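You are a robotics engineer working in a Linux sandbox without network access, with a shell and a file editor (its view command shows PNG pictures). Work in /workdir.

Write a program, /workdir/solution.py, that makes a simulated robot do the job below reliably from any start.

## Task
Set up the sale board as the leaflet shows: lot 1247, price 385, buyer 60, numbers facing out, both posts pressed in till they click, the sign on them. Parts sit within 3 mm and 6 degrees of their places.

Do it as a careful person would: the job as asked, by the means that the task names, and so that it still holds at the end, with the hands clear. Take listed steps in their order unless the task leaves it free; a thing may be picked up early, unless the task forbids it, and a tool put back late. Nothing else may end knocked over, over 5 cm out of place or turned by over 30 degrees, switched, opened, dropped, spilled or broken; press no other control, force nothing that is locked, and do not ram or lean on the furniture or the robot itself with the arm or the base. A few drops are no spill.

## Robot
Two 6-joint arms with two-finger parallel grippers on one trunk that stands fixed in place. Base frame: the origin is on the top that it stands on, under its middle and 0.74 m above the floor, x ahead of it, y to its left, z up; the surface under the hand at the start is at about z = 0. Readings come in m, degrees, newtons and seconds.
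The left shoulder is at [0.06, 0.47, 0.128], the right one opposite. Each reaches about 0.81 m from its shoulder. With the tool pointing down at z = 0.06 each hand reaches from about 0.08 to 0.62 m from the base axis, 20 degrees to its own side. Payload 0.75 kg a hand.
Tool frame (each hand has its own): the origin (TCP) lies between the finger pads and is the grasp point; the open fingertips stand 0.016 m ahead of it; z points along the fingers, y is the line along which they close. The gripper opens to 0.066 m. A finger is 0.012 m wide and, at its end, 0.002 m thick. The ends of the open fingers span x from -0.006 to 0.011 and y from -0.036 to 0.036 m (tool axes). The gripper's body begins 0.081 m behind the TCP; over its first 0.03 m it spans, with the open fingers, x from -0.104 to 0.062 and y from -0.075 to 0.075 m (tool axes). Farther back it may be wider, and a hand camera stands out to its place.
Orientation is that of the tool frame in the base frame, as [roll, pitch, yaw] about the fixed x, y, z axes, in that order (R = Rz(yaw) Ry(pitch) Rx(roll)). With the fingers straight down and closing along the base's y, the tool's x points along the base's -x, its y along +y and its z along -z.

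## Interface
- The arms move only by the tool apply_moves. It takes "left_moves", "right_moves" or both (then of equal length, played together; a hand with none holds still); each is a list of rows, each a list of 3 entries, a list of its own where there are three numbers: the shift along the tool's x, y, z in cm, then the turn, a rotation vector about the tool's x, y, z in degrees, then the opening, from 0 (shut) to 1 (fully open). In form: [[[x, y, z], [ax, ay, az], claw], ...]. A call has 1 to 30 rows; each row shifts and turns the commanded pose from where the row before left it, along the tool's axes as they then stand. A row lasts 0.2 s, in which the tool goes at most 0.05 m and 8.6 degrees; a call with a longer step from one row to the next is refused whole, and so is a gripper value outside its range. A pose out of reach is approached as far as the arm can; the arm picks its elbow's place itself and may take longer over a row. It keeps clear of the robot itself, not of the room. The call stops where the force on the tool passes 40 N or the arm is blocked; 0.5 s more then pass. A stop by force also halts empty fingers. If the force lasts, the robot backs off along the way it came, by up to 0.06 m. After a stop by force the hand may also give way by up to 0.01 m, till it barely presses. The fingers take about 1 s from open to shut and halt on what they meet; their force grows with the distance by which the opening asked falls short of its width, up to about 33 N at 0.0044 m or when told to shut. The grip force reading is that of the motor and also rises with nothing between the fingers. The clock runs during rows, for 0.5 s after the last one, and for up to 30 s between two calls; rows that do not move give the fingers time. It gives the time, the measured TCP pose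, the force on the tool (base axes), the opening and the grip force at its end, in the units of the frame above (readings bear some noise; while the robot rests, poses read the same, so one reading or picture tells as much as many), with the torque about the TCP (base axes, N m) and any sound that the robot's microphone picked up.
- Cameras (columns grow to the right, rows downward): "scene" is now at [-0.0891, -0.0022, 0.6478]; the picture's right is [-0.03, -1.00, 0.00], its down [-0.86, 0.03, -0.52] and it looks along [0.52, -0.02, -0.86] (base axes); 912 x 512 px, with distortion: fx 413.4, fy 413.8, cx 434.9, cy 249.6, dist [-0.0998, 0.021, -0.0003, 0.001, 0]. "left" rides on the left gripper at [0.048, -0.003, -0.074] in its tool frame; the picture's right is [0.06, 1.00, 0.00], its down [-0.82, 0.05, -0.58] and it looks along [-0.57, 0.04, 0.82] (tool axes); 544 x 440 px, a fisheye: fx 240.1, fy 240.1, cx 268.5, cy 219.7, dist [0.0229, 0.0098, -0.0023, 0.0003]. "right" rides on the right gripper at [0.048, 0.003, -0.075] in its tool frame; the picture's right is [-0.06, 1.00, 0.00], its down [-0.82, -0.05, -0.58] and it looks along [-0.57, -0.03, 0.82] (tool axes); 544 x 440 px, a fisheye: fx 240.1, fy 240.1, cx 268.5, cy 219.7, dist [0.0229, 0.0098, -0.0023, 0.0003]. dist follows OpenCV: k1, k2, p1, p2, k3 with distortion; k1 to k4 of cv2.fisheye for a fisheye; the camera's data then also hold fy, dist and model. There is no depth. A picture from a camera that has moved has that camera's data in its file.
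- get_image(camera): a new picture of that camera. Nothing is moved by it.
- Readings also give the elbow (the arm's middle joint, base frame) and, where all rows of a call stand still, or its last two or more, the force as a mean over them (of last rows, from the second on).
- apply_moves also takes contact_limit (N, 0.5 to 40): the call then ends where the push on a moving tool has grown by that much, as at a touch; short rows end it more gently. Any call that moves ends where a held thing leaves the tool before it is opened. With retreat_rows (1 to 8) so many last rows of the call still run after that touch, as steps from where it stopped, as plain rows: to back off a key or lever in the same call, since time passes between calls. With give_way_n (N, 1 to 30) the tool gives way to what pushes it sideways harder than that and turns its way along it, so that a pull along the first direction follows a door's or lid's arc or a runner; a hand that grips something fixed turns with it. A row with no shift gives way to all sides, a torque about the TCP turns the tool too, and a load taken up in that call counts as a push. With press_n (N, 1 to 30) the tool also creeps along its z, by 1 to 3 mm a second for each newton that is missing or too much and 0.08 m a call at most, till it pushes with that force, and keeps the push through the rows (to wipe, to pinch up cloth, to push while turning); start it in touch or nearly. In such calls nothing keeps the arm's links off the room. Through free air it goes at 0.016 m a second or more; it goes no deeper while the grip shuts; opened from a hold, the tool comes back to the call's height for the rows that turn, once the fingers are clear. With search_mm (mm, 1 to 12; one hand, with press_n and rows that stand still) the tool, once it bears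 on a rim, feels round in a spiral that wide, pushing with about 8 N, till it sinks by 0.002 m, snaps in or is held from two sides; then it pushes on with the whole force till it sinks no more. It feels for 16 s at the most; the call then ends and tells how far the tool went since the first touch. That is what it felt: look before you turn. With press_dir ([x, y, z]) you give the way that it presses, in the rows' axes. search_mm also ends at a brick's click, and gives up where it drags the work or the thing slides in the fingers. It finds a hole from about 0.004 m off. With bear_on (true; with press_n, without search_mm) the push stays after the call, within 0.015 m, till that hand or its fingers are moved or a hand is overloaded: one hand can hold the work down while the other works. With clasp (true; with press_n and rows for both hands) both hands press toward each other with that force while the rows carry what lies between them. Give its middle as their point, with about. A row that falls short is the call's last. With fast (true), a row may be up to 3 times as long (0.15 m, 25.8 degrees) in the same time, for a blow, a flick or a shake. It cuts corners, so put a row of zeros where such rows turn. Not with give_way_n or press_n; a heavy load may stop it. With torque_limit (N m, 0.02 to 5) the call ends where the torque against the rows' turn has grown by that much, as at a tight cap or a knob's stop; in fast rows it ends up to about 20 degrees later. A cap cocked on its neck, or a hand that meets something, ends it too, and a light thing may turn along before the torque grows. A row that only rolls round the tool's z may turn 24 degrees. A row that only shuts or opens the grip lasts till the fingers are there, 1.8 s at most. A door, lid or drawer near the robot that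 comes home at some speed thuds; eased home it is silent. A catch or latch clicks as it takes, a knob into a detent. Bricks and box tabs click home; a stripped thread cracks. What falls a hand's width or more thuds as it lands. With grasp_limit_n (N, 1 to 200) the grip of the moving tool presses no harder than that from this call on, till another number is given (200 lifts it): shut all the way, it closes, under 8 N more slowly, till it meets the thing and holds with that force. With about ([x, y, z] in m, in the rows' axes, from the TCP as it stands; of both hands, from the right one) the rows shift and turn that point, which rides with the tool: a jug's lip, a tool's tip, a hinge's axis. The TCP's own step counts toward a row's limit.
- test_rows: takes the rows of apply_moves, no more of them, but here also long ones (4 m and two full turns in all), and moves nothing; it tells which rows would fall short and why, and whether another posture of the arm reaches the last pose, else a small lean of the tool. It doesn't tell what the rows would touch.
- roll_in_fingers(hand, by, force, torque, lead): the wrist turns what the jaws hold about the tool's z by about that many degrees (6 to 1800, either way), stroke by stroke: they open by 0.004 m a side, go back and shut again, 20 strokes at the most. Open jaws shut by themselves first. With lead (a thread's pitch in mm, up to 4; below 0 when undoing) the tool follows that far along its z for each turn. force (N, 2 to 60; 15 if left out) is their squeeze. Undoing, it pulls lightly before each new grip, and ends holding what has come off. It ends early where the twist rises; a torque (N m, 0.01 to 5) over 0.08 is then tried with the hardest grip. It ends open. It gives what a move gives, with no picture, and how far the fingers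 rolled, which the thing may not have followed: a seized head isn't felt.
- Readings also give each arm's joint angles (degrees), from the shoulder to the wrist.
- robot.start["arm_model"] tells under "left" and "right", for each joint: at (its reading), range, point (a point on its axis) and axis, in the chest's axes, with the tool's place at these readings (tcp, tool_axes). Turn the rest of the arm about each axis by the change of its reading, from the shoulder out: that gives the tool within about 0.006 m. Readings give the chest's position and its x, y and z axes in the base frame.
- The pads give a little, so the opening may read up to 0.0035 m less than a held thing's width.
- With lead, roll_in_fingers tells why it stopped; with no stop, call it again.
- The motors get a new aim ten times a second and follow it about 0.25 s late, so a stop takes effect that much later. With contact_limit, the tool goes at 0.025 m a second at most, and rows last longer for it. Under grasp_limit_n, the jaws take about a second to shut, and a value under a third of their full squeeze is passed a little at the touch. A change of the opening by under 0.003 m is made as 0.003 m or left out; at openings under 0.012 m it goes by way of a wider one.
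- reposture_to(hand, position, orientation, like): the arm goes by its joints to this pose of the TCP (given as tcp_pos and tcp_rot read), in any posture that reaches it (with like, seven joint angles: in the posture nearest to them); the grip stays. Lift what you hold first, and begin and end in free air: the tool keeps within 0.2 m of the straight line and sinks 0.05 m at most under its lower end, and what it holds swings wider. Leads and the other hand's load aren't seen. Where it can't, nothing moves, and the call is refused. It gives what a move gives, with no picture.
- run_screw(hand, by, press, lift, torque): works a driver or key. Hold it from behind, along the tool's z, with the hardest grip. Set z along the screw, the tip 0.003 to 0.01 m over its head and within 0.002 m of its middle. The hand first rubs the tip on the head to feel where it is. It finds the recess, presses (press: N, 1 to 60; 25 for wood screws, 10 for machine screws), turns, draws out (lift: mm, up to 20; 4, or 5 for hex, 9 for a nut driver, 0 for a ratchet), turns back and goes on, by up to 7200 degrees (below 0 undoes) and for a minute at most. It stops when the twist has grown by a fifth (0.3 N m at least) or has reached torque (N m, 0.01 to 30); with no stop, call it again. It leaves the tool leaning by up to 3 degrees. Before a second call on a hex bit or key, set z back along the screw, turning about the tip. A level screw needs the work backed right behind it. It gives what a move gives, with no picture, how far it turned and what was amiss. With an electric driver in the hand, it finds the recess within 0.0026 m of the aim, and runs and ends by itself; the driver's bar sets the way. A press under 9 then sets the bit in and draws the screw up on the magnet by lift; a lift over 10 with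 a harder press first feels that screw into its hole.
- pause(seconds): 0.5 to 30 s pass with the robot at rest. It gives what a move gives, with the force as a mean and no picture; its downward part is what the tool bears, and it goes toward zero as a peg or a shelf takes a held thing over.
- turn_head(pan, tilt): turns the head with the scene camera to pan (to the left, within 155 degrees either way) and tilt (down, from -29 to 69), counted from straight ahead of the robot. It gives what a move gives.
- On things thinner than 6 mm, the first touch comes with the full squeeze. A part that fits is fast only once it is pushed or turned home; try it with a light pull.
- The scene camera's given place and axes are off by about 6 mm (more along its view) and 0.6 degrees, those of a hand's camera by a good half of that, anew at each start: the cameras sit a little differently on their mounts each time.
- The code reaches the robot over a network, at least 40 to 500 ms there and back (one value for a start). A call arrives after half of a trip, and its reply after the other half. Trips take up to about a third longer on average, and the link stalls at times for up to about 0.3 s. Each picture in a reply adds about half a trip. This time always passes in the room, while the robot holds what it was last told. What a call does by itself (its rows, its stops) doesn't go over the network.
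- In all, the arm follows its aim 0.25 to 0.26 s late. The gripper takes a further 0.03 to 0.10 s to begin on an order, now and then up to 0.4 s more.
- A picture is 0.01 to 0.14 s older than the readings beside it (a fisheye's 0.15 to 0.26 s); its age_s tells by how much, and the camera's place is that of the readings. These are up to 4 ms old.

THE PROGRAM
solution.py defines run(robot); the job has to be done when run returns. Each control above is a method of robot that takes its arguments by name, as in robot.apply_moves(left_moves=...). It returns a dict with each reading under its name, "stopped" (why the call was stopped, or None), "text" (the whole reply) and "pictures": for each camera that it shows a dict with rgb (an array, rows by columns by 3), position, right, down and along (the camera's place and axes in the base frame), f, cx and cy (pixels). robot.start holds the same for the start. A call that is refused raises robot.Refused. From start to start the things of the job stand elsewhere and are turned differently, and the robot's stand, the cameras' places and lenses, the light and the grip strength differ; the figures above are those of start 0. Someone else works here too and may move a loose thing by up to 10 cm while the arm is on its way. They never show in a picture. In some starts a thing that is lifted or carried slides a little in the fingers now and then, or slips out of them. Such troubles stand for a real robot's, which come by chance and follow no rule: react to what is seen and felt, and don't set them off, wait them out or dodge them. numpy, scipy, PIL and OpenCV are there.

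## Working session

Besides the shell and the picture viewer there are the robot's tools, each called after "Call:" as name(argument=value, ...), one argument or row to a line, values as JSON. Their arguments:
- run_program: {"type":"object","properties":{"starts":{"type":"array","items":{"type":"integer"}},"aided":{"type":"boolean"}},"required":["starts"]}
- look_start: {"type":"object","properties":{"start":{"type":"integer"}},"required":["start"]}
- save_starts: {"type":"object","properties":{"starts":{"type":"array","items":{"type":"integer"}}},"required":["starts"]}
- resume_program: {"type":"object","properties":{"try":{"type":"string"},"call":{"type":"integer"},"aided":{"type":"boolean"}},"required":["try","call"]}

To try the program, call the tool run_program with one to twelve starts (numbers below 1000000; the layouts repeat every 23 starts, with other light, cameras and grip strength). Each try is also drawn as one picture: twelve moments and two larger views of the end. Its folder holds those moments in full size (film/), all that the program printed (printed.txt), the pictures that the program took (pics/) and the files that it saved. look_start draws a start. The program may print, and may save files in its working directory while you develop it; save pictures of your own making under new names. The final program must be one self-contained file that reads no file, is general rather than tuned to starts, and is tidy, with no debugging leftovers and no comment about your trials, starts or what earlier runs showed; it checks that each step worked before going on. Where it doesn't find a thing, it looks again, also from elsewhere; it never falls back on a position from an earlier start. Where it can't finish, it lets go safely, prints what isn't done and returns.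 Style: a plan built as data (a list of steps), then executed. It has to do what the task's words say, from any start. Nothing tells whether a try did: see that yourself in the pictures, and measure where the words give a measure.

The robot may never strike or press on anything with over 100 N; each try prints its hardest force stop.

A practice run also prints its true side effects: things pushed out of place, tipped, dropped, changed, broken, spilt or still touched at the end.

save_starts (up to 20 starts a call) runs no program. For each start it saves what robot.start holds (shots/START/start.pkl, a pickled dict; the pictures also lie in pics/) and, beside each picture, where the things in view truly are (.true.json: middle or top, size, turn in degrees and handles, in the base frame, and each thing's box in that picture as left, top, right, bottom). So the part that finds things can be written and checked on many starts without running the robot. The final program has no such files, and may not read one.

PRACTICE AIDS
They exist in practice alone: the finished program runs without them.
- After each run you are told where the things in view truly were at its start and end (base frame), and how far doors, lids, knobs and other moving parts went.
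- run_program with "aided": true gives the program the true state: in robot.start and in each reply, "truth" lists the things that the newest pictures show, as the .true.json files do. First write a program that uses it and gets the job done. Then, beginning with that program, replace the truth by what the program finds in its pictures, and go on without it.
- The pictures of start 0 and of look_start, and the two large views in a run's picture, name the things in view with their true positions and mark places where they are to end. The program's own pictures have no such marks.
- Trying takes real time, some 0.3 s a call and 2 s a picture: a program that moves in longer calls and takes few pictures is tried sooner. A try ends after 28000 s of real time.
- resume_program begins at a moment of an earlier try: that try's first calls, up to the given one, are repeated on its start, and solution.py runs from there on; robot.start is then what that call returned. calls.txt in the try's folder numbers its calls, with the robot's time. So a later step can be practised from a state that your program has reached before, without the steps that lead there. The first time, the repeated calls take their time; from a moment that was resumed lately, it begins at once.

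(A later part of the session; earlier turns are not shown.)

```bash
cd /workdir && cat src/80_job.py
```

```text
# ---------------------------------------------------------------- the job

# A step: a thing of some kind goes by that depth into its seat on the board, turned any of those ways.
Step = namedtuple('Step', 'name kind digit seat turns depth')
ROWS = (('lot', 'white', '1247'), ('price', 'yellow', '385'), ('buyer', 'blue', '60'))
PLAN = ([Step(f'the {digit} of the {title}', paint, digit, seat, [0], POCKET_DEPTH * MM)
         for title, paint, number in ROWS for digit, seat in zip(number, SEATS['board'][paint])]
        + [Step(f'the {side} post', 'post', None, seat, range(0, 360, 15), POST_DEPTH * MM)
           for side, seat in zip(('left', 'right'), SEATS['board']['post'])]
        + [Step('the sign', 'sign', None, SEATS['board']['sign'][0], [0, 180], (POST_LENGTH - POST_SHOULDER) * MM)])
# The touches on a seat: how far the hand aims past the rim, the stride, and how far the thing must then have sunk.
TOUCHES = (4 * MM, MM, MM), (7.5 * MM, SLOW, 2.3 * MM), (11 * MM, SLOW, np.inf)
ENTERED = 4.5 * MM
ENTRY_TRIES = 6
SURE = 6
MOST_MISHAPS = 2
MOST_EFFORT = 30


class Job:
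    def __init__(self, robot):
        self.robot, self.belief = robot, Belief(robot.start)
        self.arms, self.placed = Arms(robot, self.belief), {}
        self.view, self.aim, self.surveyed, self.mishaps = None, None, False, 0
        self.setbacks = Trouble, ValueError, robot.Refused

    # ---- looking

    def look(self, camera):
        belief = self.belief
        self.view = View(camera, self.robot.get_image(camera=camera)['pictures'][camera], belief.balances, belief.mat)
        if belief.mat is None:
            belief.learn_mat(self.view)
        before_look(self, camera)  #dev
        seen = belief.observe(self.view)
        audit(self, camera, seen)  #dev
        return seen

    def step_back(self):
        """Takes the hands out of the way and looks at the whole table."""
        for hand in HANDS:
            self.arms.park(hand)
        self.look('scene')

    def survey(self):
        """Looks at the table with every camera, which also shows the errors of both arms."""
        belief = self.belief
        if belief.mat is None:
            for hand in HANDS:
                self.arms.draw_in(hand)
            self.look('scene')
        for hand in HANDS:
            spots = [belief.where(thing)[:3, 3] + thing.shape.high * UP for thing in belief.things]
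            self.look_from_near(np.array(spots), UP, .25, .2, [hand])
        self.hunt(belief.stock)
        self.surveyed = True

    def look_from_near(self, spots, normals, close, lowest=.12, hands=HANDS):
        options = stations(self.belief, hands, spots, normals, close, lowest)
        if not options:
            raise Trouble('there is no place to look from')
        hand, q = options[0]
        self.arms.park(OTHER[hand])
        self.arms.travel(hand, q)
        return self.look(hand)

    def hunt(self, things):
        """Looks over the mat with the hands' cameras, first where the head can't see, till the things are found."""
        belief = self.belief
        spots = RANDOM.uniform(belief.mat.min(0) + .02 * UP, belief.mat.max(0) + .02 * UP, (400, 3))
        spots = spots[Solids(belief.bodies()).distance(spots) > .01]
        eye = belief.eye(self.view, belief.x)[:3, 3]
        hidden = Solids(belief.bodies()).cast(eye, unit(spots - eye))[0] < norm(spots - eye)
        spots = np.vstack([spots[::3], spots[hidden]])
        for _ in range(10):
            if all(thing.known for thing in things) or len(spots) < 3:
                break
            self.look_from_near(spots, UP, .3, .22)
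            toward = spots - self.view.eye[:3, 3]
            clear = Solids(belief.bodies()).cast(self.view.eye[:3, 3], unit(toward))[0] > norm(toward)
            spots = spots[~(clear & self.view.holds(self.view.project(spots), 40) & (norm(toward) < .45))]

    def inspect(self, blocks):
        """Looks closely at blocks, most of all at the faces that have been read least well."""
        keys = [(block, k, n) for block in blocks for k, n in np.ndindex(len(TURNOVERS), len(PRINTS))]
        faces = np.array([self.belief.where(block) @ TURNOVERS[k] @ PRINTS[n][0] for block, k, n in keys])
        needs = np.array([RANDOM.uniform(4, 8) / (8 + block.prints.get((k, n), (0, 0))[0]) for block, k, n in keys])
        self.look_from_near(faces[:, :3, 3], faces[:, :3, 2] * needs[:, None], .1)

    def expect(self, hand, places):
        """Looks with a hand's camera and makes sure that things show, each near the place it was planned for."""
        seen = self.look(hand)
        seen += [thing.parent for thing in seen if thing.snug]
        self.check_place(self.belief.board, None)
        for thing, planned in places.items():
            if thing not in seen and not (thing.snug and thing.parent in seen):
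                if thing.found and thing.parent not in HANDS:
                    self.belief.lose(thing)
                raise Trouble(f'the {thing.name} does not show where it should')
            self.check_place(thing, planned)

    def check_place(self, thing, planned):
        corners = np.vstack(thing.shape.corners)
        if not thing.known or planned is not None and norm(apply(self.belief.where(thing) - planned, corners)).max() > .018:
            raise Trouble(f'the {thing.name} has moved')

    # ---- choosing

    def reading(self, thing):
        """A block's likeliest digit and turnover."""
        for digit in DIGITS.get(thing.kind, ()):
            block, turnover, _, _ = self.belief.identify(thing.kind, digit)
            if block is thing:
                return digit, turnover
        return None, thing.odds().max(1).argmax() if thing.kind in DIGITS else 0

    def turnover(self, thing):
        """The pose, in a thing's frame, of the frame in which it stands upright and faces front."""
        return TURNOVERS[self.reading(thing)[1]]

    def seats(self, step, thing):
        """The poses on the board that a step allows a thing."""
        return list(step.seat @ turn(2, np.array(step.turns) * DEG) @ inv(self.turnover(thing)))

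    def sits(self, step, thing):
        """Whether a thing is down in the seat of a step; from then on it is known to be there."""
        belief, seats = self.belief, np.array(self.seats(step, thing))
        errors = apply(inv(belief.where(belief.board)) @ belief.where(thing) - seats, np.vstack(thing.shape.corners))
        errors = (abs(errors) / (5 * MM, 5 * MM, 3 * MM)).max((1, 2))
        if thing.parent in HANDS or errors.min() > 1:
            return False
        if not thing.snug:
            belief.hand_over(thing, belief.board)
            belief.insist(lambda x: inv(belief.where(belief.board, x) @ seats[errors.argmin()]) @ belief.where(thing, x),
                          seated(thing.shape))
            thing.snug = True
        return True

    def candidates(self, step):
        """The things that can serve for a step; it looks till it is sure of them."""
        belief = self.belief
        wanted = [belief.board] + [thing for thing in belief.stock if thing.kind == step.kind]
        for attempt in range(7):
            if step.digit and belief.board.known and belief.all(step.kind):
                block, _, odds, rival = belief.identify(step.kind, step.digit)
                if block and odds > SURE:
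                    return [block]
                if block and (rival or attempt % 2) or all(thing.known for thing in wanted):
                    self.inspect({block, rival} - {None})
                    continue
            elif all(thing.known for thing in wanted):
                return wanted[1:]
            self.hunt(wanted)
        raise Trouble(f'{step.name} was not found')

    def done(self, step):
        thing = self.placed.get(step.name)
        if not (thing and thing.known and thing.snug):
            thing = self.placed[step.name] = next((thing for thing in self.candidates(step) if self.sits(step, thing)), None)
        return thing is not None and (thing.kind != 'post' or thing.fast)

    def plan(self, thing, step, keep_clear=()):
        """The next leg for a thing: toward a step's seat or, with no step, aside."""
        upright = inv(self.turnover(thing))
        goals = [self.belief.where(self.belief.board) @ seat for seat in self.seats(step, thing)] if step else []
        standing, _, *lying = resting_poses(thing.shape)
        leg = plan_leg(self.belief, thing, goals, np.array([standing]) @ upright, keep_clear)
        if not leg and (self.belief.where(thing) @ inv(upright))[2, 2] < .9:
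            leg = plan_leg(self.belief, thing, goals, np.array([standing] * 3 + lying) @ upright, keep_clear)
        return leg

    def helpful_drag(self, step, things, cost):
        """A pull on the board that makes a step of that cost cheaper, pull included, or None."""
        belief, board = self.belief, self.belief.board
        spare, start = belief.identify('yellow', '9')[0], board.relative
        movable = [other for other in belief.things
                   if other.kind in LIGHT and not other.parent and other is not spare and self.plan(other, None)]
        drags = plan_drags(belief, np.array([later.seat[:3, 3] for later in PLAN[PLAN.index(step):]]), movable)
        totals = []
        for drag in drags:
            board.relative = drag.path[-1]
            legs = [self.plan(thing, step) for thing in things]
            totals.append(4 + drag.cost + min(leg.cost if leg else 99 for leg in legs))
        board.relative = start
        note('drags', cost, [(len(d.path), len(d.blockers), round(t, 1)) for d, t in zip(drags, totals)])  #dev
        return drags[np.argmin(totals)] if min(totals, default=np.inf) < cost else None

    # ---- handling

    def home_in(self, hand, target, places, tolerance):
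        """Goes to a pose that depends on what is seen, and looks, till the tool is there."""
        for tries in range(6):
            note('home', tries, (target() - self.belief.where(hand))[:3, 3] / MM, round(self.arms.miss(hand, target()) / MM, 2))  #dev
            if self.arms.miss(hand, target()) < tolerance + max(tries - 1, 0) ** 2 * .2 * MM:
                return
            self.arms.reach(hand, target(), .8 * tolerance)
            self.expect(hand, places)
        raise Trouble(f'the {hand} hand does not get to its place')

    def seize(self, thing, hand, grip):
        """Shuts a hand on a thing."""
        belief, arms = self.belief, self.arms
        places, reading = {thing: belief.where(thing)}, self.reading(thing)
        self.aim = hand, places[thing] @ grip.open
        arms.travel(hand, inverse(hand, places[thing] @ grip.open @ BACK), grip.span + TAKING_ROOM)
        self.expect(hand, places)
        if self.reading(thing) != reading:
            raise Trouble(f'the {thing.name} reads otherwise from near')
        self.home_in(hand, lambda: belief.where(thing) @ grip.open @ BACK, places, 3 * MM)
        try:
            self.home_in(hand, lambda: belief.where(thing) @ grip.open, places, 2.2 * MM)
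            arms.open_to(hand, 0)
            note('shut', thing.kind, round(belief.openings[hand] / MM, 1), 'for', grip.width / MM)  #dev
            if abs(belief.openings[hand] + MM - grip.width) > 3.5 * MM + .4 * abs(grip.span - grip.width):
                raise Trouble(f'the grip on the {thing.name} has the wrong width')
        except Trouble:
            self.let_go(hand, grip.span)
            raise

    def let_go(self, hand, width):
        self.arms.open_to(hand, width + LEAVING_ROOM)
        self.arms.line(hand, self.belief.where(hand) @ BACK, BRISK, free=False)

    def lift(self, hand):
        self.arms.line(hand, LIFT @ self.belief.where(hand), BRISK, free=False)

    def get_clear(self):
        """After a slip or a knock: opens a hand that should be empty, raises it and looks."""
        while self.arms.startled:
            hand, held = self.arms.startled.pop(), self.belief.held
            if not held or held.parent != hand:
                self.arms.open_to(hand, max(self.belief.openings[hand], self.arms.grasp + TAKING_ROOM))
            if np.isfinite(awkwardness(hand, self.belief.where(hand)[None], 3 * DEG)):
                self.lift(hand)
            self.look(hand)

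    def take(self, thing, hand, grip):
        belief, giver = self.belief, thing.parent
        self.seize(thing, hand, grip)
        self.mishaps = 0
        belief.hand_over(thing, hand)
        thing.relative, self.arms.grasp = thing.relative @ grip.open @ inv(grip.shut), grip.width
        belief.loosen(thing, spread(.7, 3, .7, 3, .4, 4) * (1 + grip.cost / 2), belief.where(hand) @ pose(PAD))
        belief.insist(lambda x: pose(-PAD) @ inv(belief.where(hand, x)) @ belief.where(thing, x) @ grip.shut @ pose(PAD),
                      spread(20, .3, 20, .4, 20, .6 * (1 + 3 * grip.cost)))
        if giver in HANDS:
            self.let_go(giver, belief.openings[giver])
        self.lift(hand)

    def enter(self, thing, tool, depth, places):
        """Starts a held thing into a seat; tool gives the hand's pose for a height over the seat's floor.
        It touches lightly first, or a miss would turn the thing in the fingers; the later tries cast about."""
        belief, arms, hand = self.belief, self.arms, thing.parent
        for misses in range(ENTRY_TRIES):
            aside = pose(RANDOM.normal(0, MM * (misses > 2), 3) * (1, 1, 0))
            if misses:
                arms.line(hand, aside @ tool(depth + 6 * MM), free=False)
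                self.expect(hand, places)
            if thing.kind == 'sign':
                belief.loosen(thing, spread(3, 0, 0, 0, 0, 0), belief.where(thing))
                self.look('scene')
            self.home_in(hand, lambda: aside @ tool(depth + 6 * MM), places, 1.4 * MM)
            for reach, stride, least in TOUCHES:
                arms.line(hand, aside @ tool(depth - reach), stride, free=False)
                sunk = (tool(depth) - belief.where(hand))[2, 3]
                note('entered' if sunk < least or sunk > ENTERED else 'touched', round(sunk / MM, 1), np.round((belief.where(hand) - tool(0))[:2, 3] / MM, 1))  #dev
                if sunk > ENTERED:
                    return
                if sunk < least:
                    break
        self.mishaps += 1
        raise Trouble(f'the {thing.name} does not find its seat')

    def put(self, thing, parent, seat, depth):
        """Sets a held thing into a seat of that depth, or onto the table (parent None), if need be unseen."""
        belief, arms, hand = self.belief, self.arms, thing.parent
        held = {thing: None} if parent or self.mishaps < MOST_MISHAPS else {}
        places = {**held, parent: belief.where(parent)} if parent else held

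        def tool(height):
            return shift(z=height) @ belief.where(parent) @ seat @ inv(thing.relative)

        def lower(newtons):
            """Bears down on the seat's floor; gives the height that is left."""
            arms.line(hand, shift(z=(tool(0) - belief.where(hand))[2, 3]) @ belief.where(hand), free=False,
                      push=-newtons * UP)
            note('lowered to', round((belief.where(hand) - tool(0))[2, 3] / MM, 1), newtons, np.round(arms.reply[hand + '_wrist_force']))  #dev
            return (belief.where(hand) - tool(0))[2, 3]

        self.aim = hand, tool(0)
        for short in (.12, 0)[parent is None:]:
            arms.travel(hand, inverse(hand, tool(LIFT[2, 3])), short=short)
            belief.loosen(thing, spread(.3, .3, 2.5, .2, .2, .2) + spread(0, 0, 0, 1, 1, 0) * (thing.kind == 'sign'))
            self.expect(hand, held if short else places)
            for what, planned in places.items():
                self.check_place(what, planned)
        if not np.isfinite(awkwardness(hand, tool(0)[None], 2 * DEG)):
            raise Trouble(f'the {thing.name} has turned in the fingers')
        self.home_in(hand, lambda: tool(LIFT[2, 3]), places, 5 * MM)
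        arms.sounds = ''
        try:
            if depth:
                self.enter(thing, tool, depth, places)
                if lower(3) > 2 * MM and lower(9) > depth / 2:
                    belief.loosen(thing, spread(2, .3, 3, .3, 6, .3), belief.where(hand) @ pose(PAD))
                    raise Trouble(f'the {thing.name} does not go in')
            else:
                self.home_in(hand, lambda: tool(5 * MM), places, 4 * MM)
                lower(1.5)
        except Trouble:
            self.lift(hand)
            raise
        if parent:
            belief.loosen(parent, on_table(.4, .15))
            belief.set(thing, parent, seat, seated(thing.shape))
            thing.snug = thing.kind == 'post'
        else:
            belief.hand_over(thing, None)
            belief.loosen(thing, spread(1.5, 1.5, 3, 1.5, 1.5, 1.5))
            belief.insist(lambda x: inv(seat) @ belief.where(thing, x), spread(50, 50, .2, .15, .15, 50))
        self.let_go(hand, belief.openings[hand])
        thing.fast = thing.snug and 'snap' in arms.sounds
        self.expect(hand, {thing: None})
        note('put', thing.kind, untwist(inv(seat) @ thing.relative) * np.repeat([1000, 1 / DEG], 3), thing.fit and (thing.fit.count, round(thing.fit.edges, 2)))  #dev

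    def press(self, post, seat, hand, grip):
        """Takes a post by its pin and bears down on its shoulder, harder and harder till it clicks."""
        belief, arms = self.belief, self.arms
        post.snug, arms.sounds = self.mishaps < MOST_MISHAPS, ''
        self.seize(post, hand, grip)
        over_shoulder = apply(inv(belief.where(post)) @ belief.where(hand), FINGER_PIECES[0])[:, 2].min() - POST_SHOULDER * MM
        on_shoulder = shift(z=-over_shoulder) @ belief.where(hand)
        for newtons in (12, 20, 26, 32, 38):
            reply = arms.line(hand, on_shoulder, free=False, push=-newtons * UP)
            note('pressed', newtons, (belief.where(hand) - on_shoulder)[:3, 3] / MM, np.round(reply[hand + '_wrist_force']))  #dev
            if 'snap' in arms.sounds or reply['stopped']:
                break
        arms.line(hand, shift(z=MM) @ belief.where(hand), free=False)
        self.let_go(hand, grip.width)
        belief.loosen(belief.board, on_table(.7, .3))
        if 'snap' not in arms.sounds:
            raise Trouble('the post has not clicked')
        belief.set(post, belief.board, seat, seated(POST))
        post.snug = post.fast = True

    def stand_up(self, sign):
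        """Takes a sign that lies flat by its edges, and passes it to the other hand, which takes it by its faces."""
        leg = plan_grip(self.belief, sign, GRIPS['edge'])
        if not leg:
            raise Trouble('the fallen sign is out of reach')
        self.take(sign, leg.hand, leg.grip)
        self.expect(leg.hand, {sign: None})
        if upside_down(self.view, self.belief.where(sign)):
            flipped = sign.relative @ shift(z=SIGN.high[2]) @ turn(1, np.pi)
            self.belief.set(sign, leg.hand, flipped, spread(1, 1, 1, .5, .5, .5))
        offer, grip = plan_pass(self.belief, sign)
        self.arms.travel(leg.hand, offer)
        self.expect(leg.hand, {sign: None})
        self.take(sign, OTHER[leg.hand], grip)

    def drag(self, hand, grip, path):
        belief, board = self.belief, self.belief.board
        self.seize(board, hand, grip)
        way = np.array(path[1:]) @ inv(path[0]) @ belief.where(hand)
        self.arms.follow(hand, inverse(hand, way), .01, free=False)
        self.arms.line(hand, belief.where(hand), free=False)
        reached = norm(way[:, :3, 3] - belief.where(hand)[:3, 3]).argmin()
        belief.set(board, None, path[1 + reached], on_table(8, 4))
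        self.let_go(hand, grip.width + 8 * MM)
        self.look(hand)
        note('dragged', len(path) - 1, reached + 1, untwist(inv(path[1 + reached]) @ belief.where(board)) * np.repeat([1000, 1 / DEG], 3))  #dev

    def move(self, thing, step, leg, keep_clear=()):
        """Carries out one leg. Once the thing is in the hand, the leg is planned anew for the grip as it is."""
        if leg and leg.stops is None:
            return self.press(thing, step.seat, leg.hand, leg.grip)
        if leg and thing.parent not in HANDS:
            thing.stops = leg.stops
            self.take(thing, leg.hand, leg.grip)
            leg = self.plan(thing, step, keep_clear)
        if not leg:
            raise Trouble(f'there is no way on for the {thing.name}')
        thing.stops = leg.stops[1:]
        if leg.stops:
            return self.put(thing, None, leg.stops[0], 0)
        self.put(thing, self.belief.board, self.seats(step, thing)[leg.goal], step.depth)
        if not self.sits(step, thing):
            raise Trouble(f'the {thing.name} is not down in its seat')

    # ---- the whole

    def advance(self, step):
        """Does one move toward a step: with its thing, or to bring the board within reach."""
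        belief, held = self.belief, self.belief.held
        things = [thing for thing in self.candidates(step) if not thing.fast]
        for hand in HANDS:
            self.arms.park(hand)
        seat = Solids([(SHAPES[step.kind], belief.where(belief.board) @ step.seat)])
        for other in belief.things:
            if other.kind in LIGHT and not (held or other.snug and other not in things) and seat.distance(
                    apply(belief.where(other), other.shape.outline)).min() < 2 * MM:
                if other not in things:
                    return self.move(other, None, self.plan(other, None))
                things = [other]
        if step.kind == 'sign' and not held and abs(belief.where(things[0])[2, 1]) > .9:
            return self.stand_up(things[0])
        legs = {thing: plan_grip(belief, thing, GRIPS['pin']) if self.sits(step, thing) else self.plan(thing, step)
                for thing in things if held in (None, thing)}
        thing = min(filter(legs.get, legs), key=lambda thing: legs[thing].cost, default=None)
        if held and (not thing or self.mishaps >= MOST_MISHAPS):
            if (aside := self.plan(held, None)) or not thing:
                return self.move(held, None, aside)
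        if not held and (not thing or legs[thing].cost > 18):
            if drag := self.helpful_drag(step, things, legs[thing].cost if thing else np.inf):
                if not drag.blockers:
                    return self.drag(drag.hand, drag.grip, drag.path)
                lane = [(BOARD, T) for T in drag.path[::-2]]
                note('clearing', len(drag.blockers))  #dev
                return self.move(drag.blockers[0], None, self.plan(drag.blockers[0], None, lane), lane)
        if not thing:
            raise Trouble(f'{step.name} is out of reach')
        return self.move(thing, step, legs[thing])

    def work(self):
        """Looks, and works at the first step that is not done, till none is left or one goes on failing.
        Gives the steps from that one on."""
        efforts, left = Counter(), PLAN
        while left and efforts[left[0].name] < MOST_EFFORT:
            self.aim = None
            try:
                self.get_clear()
                if not self.surveyed:
                    self.survey()
                self.step_back()
                left = PLAN
                while left and self.done(left[0]):
                    left = left[1:]
                if left:
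                    note('=====', left[0].name)  #dev
                    efforts[left[0].name] += 1
                    self.advance(left[0])
            except self.setbacks as trouble:
                print(f'At {left[0].name}: {trouble}.')
                note('TROUBLE', trouble, _traceback.format_exc() if isinstance(trouble, ValueError) else '')  #dev
                efforts[left[0].name] += 2
                self.mishaps += 1
                if self.aim:
                    self.belief.snags.append(self.aim)
        return left

    def withdraw(self):
        """Sets down what is still held, and takes the hands away."""
        belief = self.belief
        for _ in range(3):
            with contextlib.suppress(*self.setbacks):
                if belief.held:
                    self.move(belief.held, None, self.plan(belief.held, None))
        with contextlib.suppress(*self.setbacks):
            if held := belief.held:
                hand, lowest = held.parent, apply(belief.where(held), held.shape.outline)[:, 2].min()
                self.arms.line(hand, shift(z=-lowest) @ belief.where(hand), free=False, contact_limit=15)
                belief.hand_over(held, None)
                self.let_go(hand, belief.openings[hand])
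        for hand in HANDS:
            with contextlib.suppress(*self.setbacks):
                self.arms.park(hand)


def run(robot):
    job = Job(robot)
    left = job.work()
    job.withdraw()
    print('Not done: ' + ', '.join(step.name for step in left) + '.' if left else 'The sale board is set up.')
```

```bash
cd /workdir && cat src/70_arms.py dev/plansim2.py dev/t_rt.py; cat /tmp/ps_a.txt | tail -40
```

```text
# ---------------------------------------------------------------- moving

STIFFNESS = np.array([60, 255, 225, 90, 150, 10])
FAST, BRISK, SLOW = .045, .015, .006


class Arms:
    """Moves the hands through true poses, making up for the joints' errors and for their friction."""

    def __init__(self, robot, belief):
        self.robot, self.belief, self.reply = robot, belief, robot.start
        self.orders = {hand: None for hand in HANDS}
        self.claws = {hand: 1. for hand in HANDS}
        self.trims = {hand: np.zeros((2, 6)) for hand in HANDS}
        self.rising = {hand: np.zeros(6, bool) for hand in HANDS}
        self.unsure, self.startled, self.sounds, self.grasp = set(HANDS), set(), '', 0.

    def take_in(self, reply):
        self.reply, self.sounds = reply, self.sounds + str(reply.get('heard', ''))
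        self.belief.read(reply)
        held = self.belief.held
        if held and (self.belief.openings[held.parent] < self.grasp - 3.5 * MM or 'left the tool' in str(reply['stopped'])):
            self.startled.add(held.parent)
            self.belief.lose(held)
            raise Trouble(f'the {held.name} has slipped from the fingers')

    def lag(self, hand, q, rising):
        """By how much each joint comes to rest beyond its order, after it has risen or fallen."""
        weight = weight_moments(hand, q)[1]
        usual = np.where(rising, [-.12, .04 * weight, 0, -.22, -.22, -.22], [.12, .24 * weight, .7, .22, .22, .22])
        return usual * DEG + self.trims[hand][rising.astype(int), np.arange(6)]

    def settle(self, hand):
        """In free air: makes the order known again after a call that changed it."""
        if hand in self.unsure:
            q = self.belief.angles[hand]
            T = forward(hand, q - self.lag(hand, q, np.ones(6, bool)) / 2 - self.lag(hand, q, np.zeros(6, bool)) / 2)
            self.orders[hand] = T
            with contextlib.suppress(self.robot.Refused):
                reply = self.robot.reposture_to(
                    hand=hand, position=T[:3, 3].tolist(), like=self.reply[hand + '_joint angles'],
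                    orientation=Rotation.from_matrix(T[:3, :3]).as_euler('xyz', True).tolist())
                self.unsure.discard(hand)
                self.take_in(reply)

    def rows(self, hand, orders):
        rows, T = [], self.orders[hand]
        for target in orders:
            step = untwist(inv(T) @ target)
            step = np.r_[np.round(step[:3] * 100, 2), np.round(step[3:] / DEG, 1)] + 0.
            T = T @ twist(step * np.repeat([.01, DEG], 3))
            rows.append(([step[:3].tolist(), step[3:].tolist(), self.claws[hand]], T))
        return rows

    def send(self, hand, orders, **options):
        """Plays the orders; gives the last reply. A stop or a pose out of reach ends them early."""
        rows = self.rows(hand, orders)
        for first in range(0, len(rows), 30):
            moves, reached = zip(*rows[first:first + 30])
            reply = self.robot.apply_moves(**{hand + '_moves': list(moves)}, **options)
            cut_short = reply['stopped'] or any('out of reach' in key for key in reply)
            self.orders[hand] = tool_reading(reply, hand) if cut_short else reached[-1]
            if cut_short:
                self.unsure.add(hand)
            self.take_in(reply)
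            if cut_short:
                break
        return self.reply

    def orders_for(self, hand, way, stride, push=np.zeros(3)):
        """The orders that lead through true joint angles. Where a joint turns back, its play is taken up first;
        where it goes on by a little, it keeps the lag that it has."""
        here, order, rising = self.belief.angles[hand], inverse(hand, self.orders[hand]), self.rising[hand].copy()
        play = np.sort([self.lag(hand, here, np.full(6, up)) for up in (False, True)], 0) + [[-.5 * DEG], [.5 * DEG]]
        orders, lag = [], np.clip(here - order, *play)
        surplus = lag - self.lag(hand, here, rising)
        for q in way:
            there = q - self.belief.joint_error(hand, q - self.belief.joint_error(hand, q))
            moving = abs(there - here) > .04 * DEG
            surplus *= np.where(moving & ((there > here) != rising), 0, np.exp(-abs(there - here) / (2 * DEG)))
            rising = np.where(moving, there > here, rising)
            taken_up = np.where(moving, self.lag(hand, here, rising) + surplus, lag)
            stops = [here - lag - .8 * (taken_up - lag)] if abs(taken_up - lag).max() > .5 * DEG else []
            lag = np.where(moving, self.lag(hand, there, rising) + surplus, lag)
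            strain = jacobian(hand, q)[:3].T @ push / STIFFNESS
            for stop, longest in zip(stops + [there - lag + strain], [FAST] * len(stops) + [stride]):
                probe = forward(hand, np.linspace(order, stop, 9))
                steps = untwist(inv(probe[:-1]) @ probe[1:]) * 8
                count = np.ceil(max(norm(steps[:, :3]).max() / longest, norm(steps[:, 3:]).max() / (8 * DEG), 1))
                orders += list(forward(hand, np.linspace(order, stop, int(count) + 1)[1:]))
                order = stop
            here = there
        return orders, rising

    def follow(self, hand, way, stride, free=True, push=np.zeros(3), **options):
        """Goes through true joint angles and rests. In free air it learns how the joints lag."""
        orders, rising = self.orders_for(hand, way, stride, push)
        before = self.belief.angles[hand]
        reply = self.send(hand, orders + orders[-1:], **options)
        q, self.rising[hand] = self.belief.angles[hand], rising
        gap = norm((forward(hand, way[-1]) - self.belief.where(hand))[:3, 3])
        note('gap', round(gap / MM, 1), stride) if free and gap > .008 else 0  #dev
        if free and (reply['stopped'] or gap > .015 + stride / 3):
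            self.startled.add(hand)
            raise Trouble(f'the {hand} hand was held up on its way')
        if free and hand not in self.unsure and stride < FAST:
            miss = q - inverse(hand, self.orders[hand]) - self.lag(hand, q, rising)
            moved = np.where(rising, q - before, before - q) > .3 * DEG
            self.trims[hand][rising.astype(int), np.arange(6)] += .25 * moved * np.clip(miss, -DEG, DEG)
        return reply

    def line(self, hand, T, stride=SLOW, **options):
        """Takes the tool straight to a true pose."""
        start = self.belief.where(hand)
        step = untwist(inv(start) @ T)
        shares = np.linspace(0, 1, 2 + int(norm(step[:3]) / max(stride, .012)))[1:]
        return self.follow(hand, inverse(hand, start @ twist(np.outer(shares, step))), stride, **options)

    def miss(self, hand, T):
        """How far the fingertips, or what they hold, are from where a tool pose has them; height counts less."""
        held = self.belief.held
        points = apply(held.relative, np.vstack(held.shape.corners)) if held and held.parent == hand else FINGER_PIECES[0]
        return norm(apply(T - self.belief.where(hand), points) * (1, 1, .3)).max()

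    def reach(self, hand, T, tolerance):
        """Like line, with a few nudges after it if the tool rests too far off."""
        for _ in range(4):
            self.line(hand, T, BRISK)
            if self.miss(hand, T) < tolerance:
                break

    def open_to(self, hand, opening):
        self.claws[hand] = round(min(opening / FULL_OPENING, 1.), 3)
        return self.send(hand, [self.orders[hand]])

    def travel(self, hand, q, opening=None, short=0.):
        """Takes a free way to true joint angles, or till that far short of them.
        An empty hand opens or shuts to `opening` on the way."""
        self.settle(hand)
        widest = max(self.belief.openings[hand], opening or 0)
        way = Room(self.belief, hand).route(self.belief.joints(hand), q, widest)
        if way is None:
            raise Trouble(f'there is no free way for the {hand} hand')
        if opening is not None:
            self.claws[hand] = round(min(opening / FULL_OPENING, 1.), 3)
        tools = forward(hand, np.array(way))
        gaps = norm(tools[:, :3, 3] - tools[-1, :3, 3])
        if (gaps >= short).any():
            self.follow(hand, way[:1 + np.flatnonzero(gaps >= short)[-1]], FAST)

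    def park(self, hand):
        if norm((self.belief.joints(hand) - PARKED[hand]) * EFFORT) > .02:
            self.travel(hand, PARKED[hand])

    def draw_in(self, hand):
        """Parks a hand before anything is known of the table: first up and in, then round."""
        self.settle(hand)
        q = self.belief.joints(hand)
        upright = np.array([0, -5, 80, 0, 105, 0]) * DEG
        self.follow(hand, [np.r_[q[0], upright[1:]], upright, PARKED[hand]], FAST)
"""plansim2.py FROM TO | N: plans the whole job on made-up layouts like the real ones, with things teleported"""
from lib import *
import multiprocessing as mp
W=pickle.load(open('layouts.pkl','rb'))
class J(Job):
    def __init__(s,b):
        s.belief=b; s.placed={}; s.log=[]; s.mishaps=0; s.worst=0
        class A:
            def park(self,h): pass
        s.arms=A()
    def reach(s,hand,T,opening):
        b=s.belief; q=inverse(hand,T); w=Room(b,hand).route(b.joints(hand),q,opening)
        if w is None: s.aim=hand,T; raise Trouble('no route')
        b.angles[hand]=q
    def take(s,thing,hand,grip):
        b=s.belief; T=b.where(thing); s.aim=hand,T@grip.open
        try: s.reach(hand,T@grip.open@BACK,max(grip.span+TAKING_ROOM,b.openings[hand]))
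        finally: s.aim=hand,T@grip.open
        b.angles[hand]=inverse(hand,LIFT@T@grip.open); b.openings[hand]=grip.width
        b.set(thing,hand,inv(grip.shut),spread(1,1,1,1,1,1)); thing.snug=False; s.log.append('%s%.0f'%(hand[0],s.cost))
    def put(s,thing,parent,seat,depth):
        b=s.belief; h=thing.parent; T=b.where(parent)@seat@inv(thing.relative)
        try: s.reach(h,LIFT@T,b.openings[h])
        finally: s.aim=h,T
        b.set(thing,parent,seat,spread(1,1,1,1,1,1)); b.openings[h]+=LEAVING_ROOM; b.angles[h]=inverse(h,T@BACK); s.home(h)
    def home(s,h):
        b=s.belief
        if Room(b,h).route(b.joints(h),PARKED[h],b.openings[h]) is None: s.log.append('T:nohome')
        b.angles[h]=PARKED[h]
    def press(s,post,seat,h,g):
        s.reach(h,s.belief.where(post)@g.open@BACK,max(g.span+TAKING_ROOM,s.belief.openings[h])); s.belief.openings[h]=.017; s.home(h); post.fast=True; s.log.append('P%.0f'%s.cost)
    def drag(s,h,g,path):
        b=s.belief; s.reach(h,b.where(b.board)@g.open@BACK,max(g.span+TAKING_ROOM,b.openings[h])); b.set(b.board,None,path[-1],on_table(1,1)); s.log.append('DRAG%d'%len(path)); b.angles[h]=PARKED[h]
    def move(s,thing,step,leg,k=()):
        s.cost=leg.cost if leg else -1; s.worst=max(s.worst,s.cost)
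        if not step: s.log.append('aside')
        return Job.move(s,thing,step,leg,k)
    def hunt(s,*a): raise Trouble('hunt')
    inspect=hunt
def gap(sa,A,sb,B): return max(Solids([(sb,B)]).distance(apply(A,sa.outline),.2).min(),Solids([(sa,A)]).distance(apply(B,sb.outline),.2).min())
def layout(i,mat0):
    R=np.random.default_rng(i); base=W[i%23]; off=(base['9']-W[0]['9'])[:3,3]*(1,1,0); mat=mat0+off
    if i<23: return base,mat
    shape=lambda k:SHAPES.get(k,BLOCKS['white'])
    while True:
        d={k:base[k] for k in ('9','leaflet')}
        for k in ['board','holder','sign',*'310754682']:
            for _ in range(300):
                src=W[R.integers(23)]; kk=k if k not in '310754682' else R.choice(list('31075' if k in '31075' else '4682'))
                p=src[kk][:3,3]+(base['9']-src['9'])[:3,3]*R.integers(2)+R.normal(0,.025,3); p[2]=0
                a=yaw(src[kk])*DEG+R.normal()*.15 if k=='holder' else R.choice([R.uniform(0,2*np.pi),R.integers(4)*np.pi/2+R.normal()*.15]) if k=='board' else R.uniform(0,2*np.pi)
                T=pose(p)@turn(2,a); P=apply(T,shape(k).outline)
                if k.isdigit() and (min(norm((p-SHOULDER[h])[:2]) for h in HANDS)>.66 or p[0]<.01): continue
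                if (P>mat.min(0)+.01)[:,:2].all() and (P<mat.max(0)-.01)[:,:2].all() and Solids([(BODY,np.eye(4))]).distance(P).min()>(.006 if k.isdigit() else .02) and all(gap(shape(k),T,shape(o),O)>.019 for o,O in d.items()) and not any(Solids([(shape(o),O)]).distance(apply(T,shape(k).centres)).min()<0 for o,O in d.items()):
                    d[k]=T; break
            else: break
        else: return d,mat
def world(i):
    B,L=beliefs('018_start0'); b,v=state('018_start0',max(B)); b.x[:]=0
    d,b.mat=layout(i,b.mat)
    for h in HANDS: b.angles[h]=PARKED[h]; b.openings[h]=FULL_OPENING
    for t in b.stock: t.found=False; t.parent=None; t.snug=t.fast=False; t.prints={}; t.stops=[]
    for k,T in d.items():
        kind=k if k in SHAPES else next(p for p in DIGITS if k in DIGITS[p])
        t=next(t for t in b.stock if t.kind==kind and not t.found); b.set(t,None,T,on_table(1,1))
        if k!=kind: t.prints={(0,0):(50,np.array([50. if x==k else 0 for x in DIGITS[kind]]))}
    for p,seat in zip(b.stock[4:6],SEATS['holder']['post']): b.set(p,b.stock[3],seat,on_table(1,1)); p.snug=True
    return b
def picture(b,label=''):
    im=np.full((480,640,3),235,np.uint8); px=lambda P:np.round(np.c_[320-P[:,1]*480,420-P[:,0]*480]).astype(np.int32)
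    cv2.fillConvexPoly(im,cv2.convexHull(px(b.mat)),(170,210,170))
    for t in [None]+b.things:
        s,T=(BODY,np.eye(4)) if t is None else (t.shape,b.where(t))
        for c,p in zip(s.corners,s.paints):
            cv2.fillConvexPoly(im,cv2.convexHull(px(apply(T,c))),tuple(PALETTE[p,1][::-1]))
        if t and t.kind in DIGITS:
            cv2.putText(im,DIGITS[t.kind][t.odds()[0].argmax()],tuple(px(T[None,:3,3])[0]+(8,-4)),0,.5,(0,0,0),1); cv2.line(im,*map(tuple,px(apply(T,np.array([[0,0,0],[0,-.025,0]])))),(0,0,255))
    cv2.putText(im,label,(5,470),0,.6,(0,0,0),1); return im
def one(i):
    b=world(i); j=J(b); t0=time.time(); out=[]; ims=[picture(b,str(i))]; bad=False
    for step in PLAN:
        j.log=[]; effort=0
        while effort<MOST_EFFORT:
            j.aim=None
            try:
                if j.done(step): break
                effort+=1; j.advance(step)
            except Trouble as e:
                j.log.append('T:'+str(e)[-12:]); effort+=2 if j.aim else 7; j.mishaps+=1
                if j.aim: b.snags.append(j.aim)
        else: bad=True
        out.append(','.join(j.log))
        if len(sys.argv)==2 and len(j.log)>2: print(*[n for n in NOTES if n[0] in('plan','drags')],sep='\n')
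        NOTES.clear()
        if bad: break
    if bad or j.worst>18 or len(sys.argv)==2: cv2.imwrite(f'/tmp/ps_{i}.png',np.hstack([ims[0],picture(b,step.name)]))
    return '%3d %s %3.0fs w%2.0f %s'%(i,'FAIL' if bad else 'ok  ',time.time()-t0,j.worst,' | '.join(out))
if __name__=='__main__':
    a=[int(x) for x in sys.argv[1:]]
    with mp.Pool(2) as p:
        for r in p.imap(one,range(*a) if len(a)==2 else a): print(r,flush=True)
import sys
ids=[int(a) for a in sys.argv[1:]]; sys.argv=['x','1','2']
from plansim2 import *
import plansim2
old=Room.route
def route(self,start,goal,opening):
    w=old(self,start,goal,opening)
    if w is None:
        c=self.clearance(np.array([start,goal]),opening); c2=self.clearance(np.array([start,goal]),opening,False)
        def up(q):
            T=forward(self.hand,q); return [round(float(self.clearance(inverse(self.hand,shift(z=z)@T),opening)[0])*1e3) for z in (.01,.02,.04,.08,.12)]
        print(' no route',self.hand,'held' if len(self.load) else 'empty','open %.0f'%(opening*1e3),'ends',c*1e3,c2*1e3,'q',np.round(start/DEG),np.round(goal/DEG),'p',forward(self.hand,start)[:3,3],forward(self.hand,goal)[:3,3],up(start),up(goal))
        raise SystemExit
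    return w
Room.route=route
for i in ids:
    print(i,end='')
    try: print(one(i)[:12])
    except SystemExit: pass
143 ok    12s w12 l12,l0 | r9,r1 | r1 | l4 | l3 | r9,l4 | l2 | r8,l4 | l4 | r0,P0 | r1,P0 | l1
144 FAIL  26s w 8 l8,l1 | DRAG3,T:out of reach,T:out of reach,T:out of reach,T:out of reach
145 FAIL  20s w 2 l2 | DRAG7,T:out of reach,T:out of reach,T:out of reach,T:out of reach
146 ok    15s w 9 l0 | r7,l1 | l8,l0 | l7,l1 | l6 | r9,r2 | l3 | r4,T:no route,T:no route,aside,r2 | l3 | r6,P0 | r2,P0 | l0
147 ok     9s w 6 l1 | r1 | r0 | l5,r0 | l3 | r3 | l6,r1 | r1 | r6 | r6,P0 | r0,P0 | l4
148 ok     9s w10 l0 | r4,l0 | r7,l0 | l1 | r8,l1 | l10,l1 | l2 | r6,l2 | l2 | r2,P1 | r1,P0 | l1
149 ok    11s w16 l5,r1 | r6,r0 | r1 | l16,r0 | l15,l2 | r2 | l3 | r8,r2 | l5 | r4,P2 | r0,P0 | l9,r1
150 ok    13s w 9 l1 | r1 | r9,r3 | DRAG14,l5,r0 | l6,r2 | r2 | l8,r2 | r2 | l6,r2 | r1,P0 | r1,P0 | l1
151 ok    10s w 8 l5,r0 | r3 | r1 | l6,r2 | l5 | r3 | DRAG11,l6 | r2 | l2 | r0,P0 | r0,P0 | l8,r0
152 ok     7s w 8 l4,r0 | r0 | r2 | l5,r0 | r4 | r1 | l6,r2 | r1 | r8 | r2,P1 | r0,P0 | l8,r1
153 ok    11s w 8 l1 | r7,r0 | r0 | l6,r1 | l8,r2 | r3 | l8,r2 | r2 | l7,r2 | r1,P0 | r0,P0 | l2
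154 ok    11s w13 l3 | r0 | r0 | l3 | l4 | r2 | l13,r3 | r1 | l10,r2 | r1,P0 | r1,P0 | l0
155 ok    16s w12 l1 | r0 | r8,r0 | l1 | l10,l1 | r2 | l9,l2 | r12,l1 | l1 | r1,P0 | r0,P0 | DRAG14,l0
156 ok     9s w11 r3 | r5,r1 | r2 | l0 | l11,l2 | r7,l2 | l2 | r6,l2 | l2 | r0,P0 | r1,P0 | l1
157 FAIL  36s w26 l5 | r0 | r0 | l26 | l7,l3 | r5 | l2 | DRAG3,T:out of reach,T:out of reach,T:out of reach,T:out of reach
158 ok     9s w10 l4,r0 | r1 | r2 | r9 | r4 | r3 | r3 | r1 | l7,r3 | r0,P0 | r10,P1 | l4
159 ok    10s w11 r6,l2 | r11,l5 | r7,r3 | l1 | l3 | r2 | l3 | r2 | l8,r1 | r2,P0 | r9,l1,P0 | l1
160 ok     9s w10 r2 | r2 | r0 | l5,r0 | l10,r2 | r1 | l6,r2 | r3 | l3 | r2,P1 | r0,P0 | l8,r0
161 ok     9s w12 l7,r2 | r7,r1 | r0 | r0 | l2 | r3 | l7 | r3 | l5 | r6,P2 | r0,P0 | l12,r2
162 ok     9s w12 l5,r1 | r5 | r2 | l5,r1 | l4 | r1 | l7,l2 | r2 | l2 | r0,P0 | r0,P0 | l12,r5
163 ok    12s w13 l0 | r13,r0 | r5,r1,T:no route,T:no route,aside,r3 | l0 | l6 | r3 | l1 | r7,l1 | l1 | r0,P0 | r3,P0 | l1
164 ok     9s w14 l5,r0 | r0 | r0 | l5,r0 | r4 | r2 | l7,r1 | r1 | l14,r2 | r2,P1 | r0,P0 | l9,r1
165 ok    15s w16 l1 | r1 | r1 | l11,r2 | l9,r4 | r2 | l10,r1 | r2 | l16,r4 | r1,P0 | r0,P0 | l2
166 ok    18s w 8 l5 | r5,l1 | r6,l1 | r6,l3 | l2 | r8,l3 | DRAG13,l5 | r7,r1 | l8,r1 | r2,P0 | r4,P0 | l0
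167 ok    12s w 9 l0 | r1 | r5,r0 | l6,l1 | l9,l2 | r4 | l9,l3 | r1 | l5 | r9,l1,P0 | r1,P0 | l0
168 ok    11s w10 l0 | r0 | r0 | l1 | l1 | r2 | DRAG16,r10,r2 | r2 | l3 | r0,P0 | r0,P0 | l8,r0
169 FAIL  24s w 0 l0 | DRAG5,T:out of reach,T:out of reach,T:out of reach,T:out of reach
170 ok    11s w10 r1 | r1 | r0 | l5,r0 | l6,r1 | r1 | l6,r2 | r3 | l6,r2 | r5,P0 | r0,P0 | l10,r2
171 ok    10s w10 l1 | r2 | r3 | l0 | l2 | r3 | l1 | l10,l2 | l3 | r0,P0 | r1,P0 | l1
172 ok    12s w12 l6,r1 | r0 | r1 | l9,r2 | l9,l2 | r6 | l6,l3 | r2 | l2 | r0,P0 | r1,P0 | l12,r4
173 ok     9s w 8 l5,l1 | r0 | r0 | l0 | l7,l3 | r2 | l2 | r8,r2 | l5 | r0,P0 | r1,P0 | l2
174 ok     8s w 7 l1 | r1 | r0 | l5,r1 | r4 | r1 | l7,r2 | r2 | l6,r2 | r2,P0 | r0,P0 | l6
175 ok    23s w14 l2 | r3 | r6,r3 | l0 | l3 | r3 | DRAG5,l11,l2 | r14,l9,l3 | DRAG14,r9,r1 | r1,P0 | r2,P0 | l0
176 ok    13s w10 l2 | r0 | r0 | l10,r4 | l2 | r3 | l7,r3 | r9,r3 | DRAG15,l3 | r0,P0 | r0,P0 | l8,r0
177 ok    33s w16 l3 | r3 | r13,r1 | l5,r1 | l8,r3 | r8,r1 | l8,r3 | r10,r2 | l12,r4 | r1,T:no route,T:no route,aside,r2,P0 | r0,P0 | l16,r8
178 ok    11s w 6 l4,l0 | r1 | r1 | l3 | l5 | r1 | l4 | r6 | l4 | r5,P0 | r0,P0 | l1
179 ok    12s w 9 r5 | r8 | r0 | l9,r0 | l3 | r3 | l6,r1 | r2 | l3 | r6,P0 | r0,P0 | l3
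180 ok     8s w11 l2 | r0 | r1 | l5,l1 | l1 | r2 | l1 | r7,r2 | l11,l1 | r0,P0 | r2,P1 | l8,r0
181 FAIL  34s w 8 l1 | r5,l1 | r8,l3 | aside,r0,aside,l1,DRAG16,l1 | r2 | r3 | l2 | r6 | DRAG4,DRAG2,T:out of reach,T:out of reach,T:out of reach,T:out of reach
182 ok    14s w13 l3 | r7,r1 | r13,r1 | l5,r0 | l2 | r1 | l6,r1 | l8,r1 | l6,r1 | r8,l0,P0 | r1,P0 | l2
```

```bash
cd /workdir/dev && export OMP_NUM_THREADS=1 && timeout 500 python t_rt.py 63 78 108 109 127 146 163 177 97
```

```text
63 no route right held open 40 ends [ 8.35 28.  ] [ 8.35 28.  ] q [  66.   -9.  128.    0.   60. -162.] [ 34.   0. 118.  -0.  62.  32.] p [ 0.17 -0.22  0.09] [ 0.33 -0.29  0.09] [4, -1, -8, -19, -25] [28, 28, 28, 28, 28]
78 no route right held open 18 ends [13.41  8.  ] [13.41 21.75] q [ 55. -21. 140.  -0.  61. 165.] [ 69.  18.  78.   0.  85. -21.] p [ 0.18 -0.3   0.09] [ 0.22 -0.05  0.17] [9, 5, -1, -10, -14] [8, 8, 22, 28, 28]
108 no route right held open 40 ends [ 4.1  18.49] [ 4.1  22.78] q [ 32. -37. 156.  26.  38. -49.] [ 48.  45.  53.  15.  56. -31.] p [ 0.21 -0.31  0.08] [0.46 0.03 0.08] [1, -2, -6, -11, -13] [26, 28, 28, 28, 28]
109 no route right held open 18 ends [14.81  8.  ] [14.81 21.75] q [  52.   -9.  140.   44.   66. -126.] [ 65.   9.  99. -30.  40.  47.] p [ 0.09 -0.22  0.08] [ 0.33 -0.04  0.17] [9, 3, -7, -23, -33] [8, 8, 22, 28, 28]
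127 no route right held open 18 ends [15.  8.] [15.   21.75] q [  61.  -19.  138.    0.   61. -118.] [ 71.  32.  54.   0.  94. -29.] p [ 0.17 -0.28  0.08] [0.23 0.01 0.17] [12, 7, 0, -10, -14] [8, 8, 22, 28, 28]
146 no route right held open 18 ends [ 2.85 27.48] [ 2.85 28.  ] q [ 47. -12. 135.  -0.  77.  -1.] [ 38.  12. 105.   0.  83.   0.] p [ 0.18 -0.34  0.08] [ 0.31 -0.27  0.08] [-2, -6, -13, -23, -29] [27, 28, 28, 28, 28]
163163 ok    14
177 no route right held open 14 ends [10.39 13.  ] [10.39 28.  ] q [ 55. -22. 138.  -3.  73. 166.] [56. 41. 40. -6. 91. 33.] p [ 0.17 -0.33  0.1 ] [ 0.39 -0.01  0.17] [6, 3, -3, -11, -13] [23, 28, 28, 28, 28]
97 97 ok    16
```

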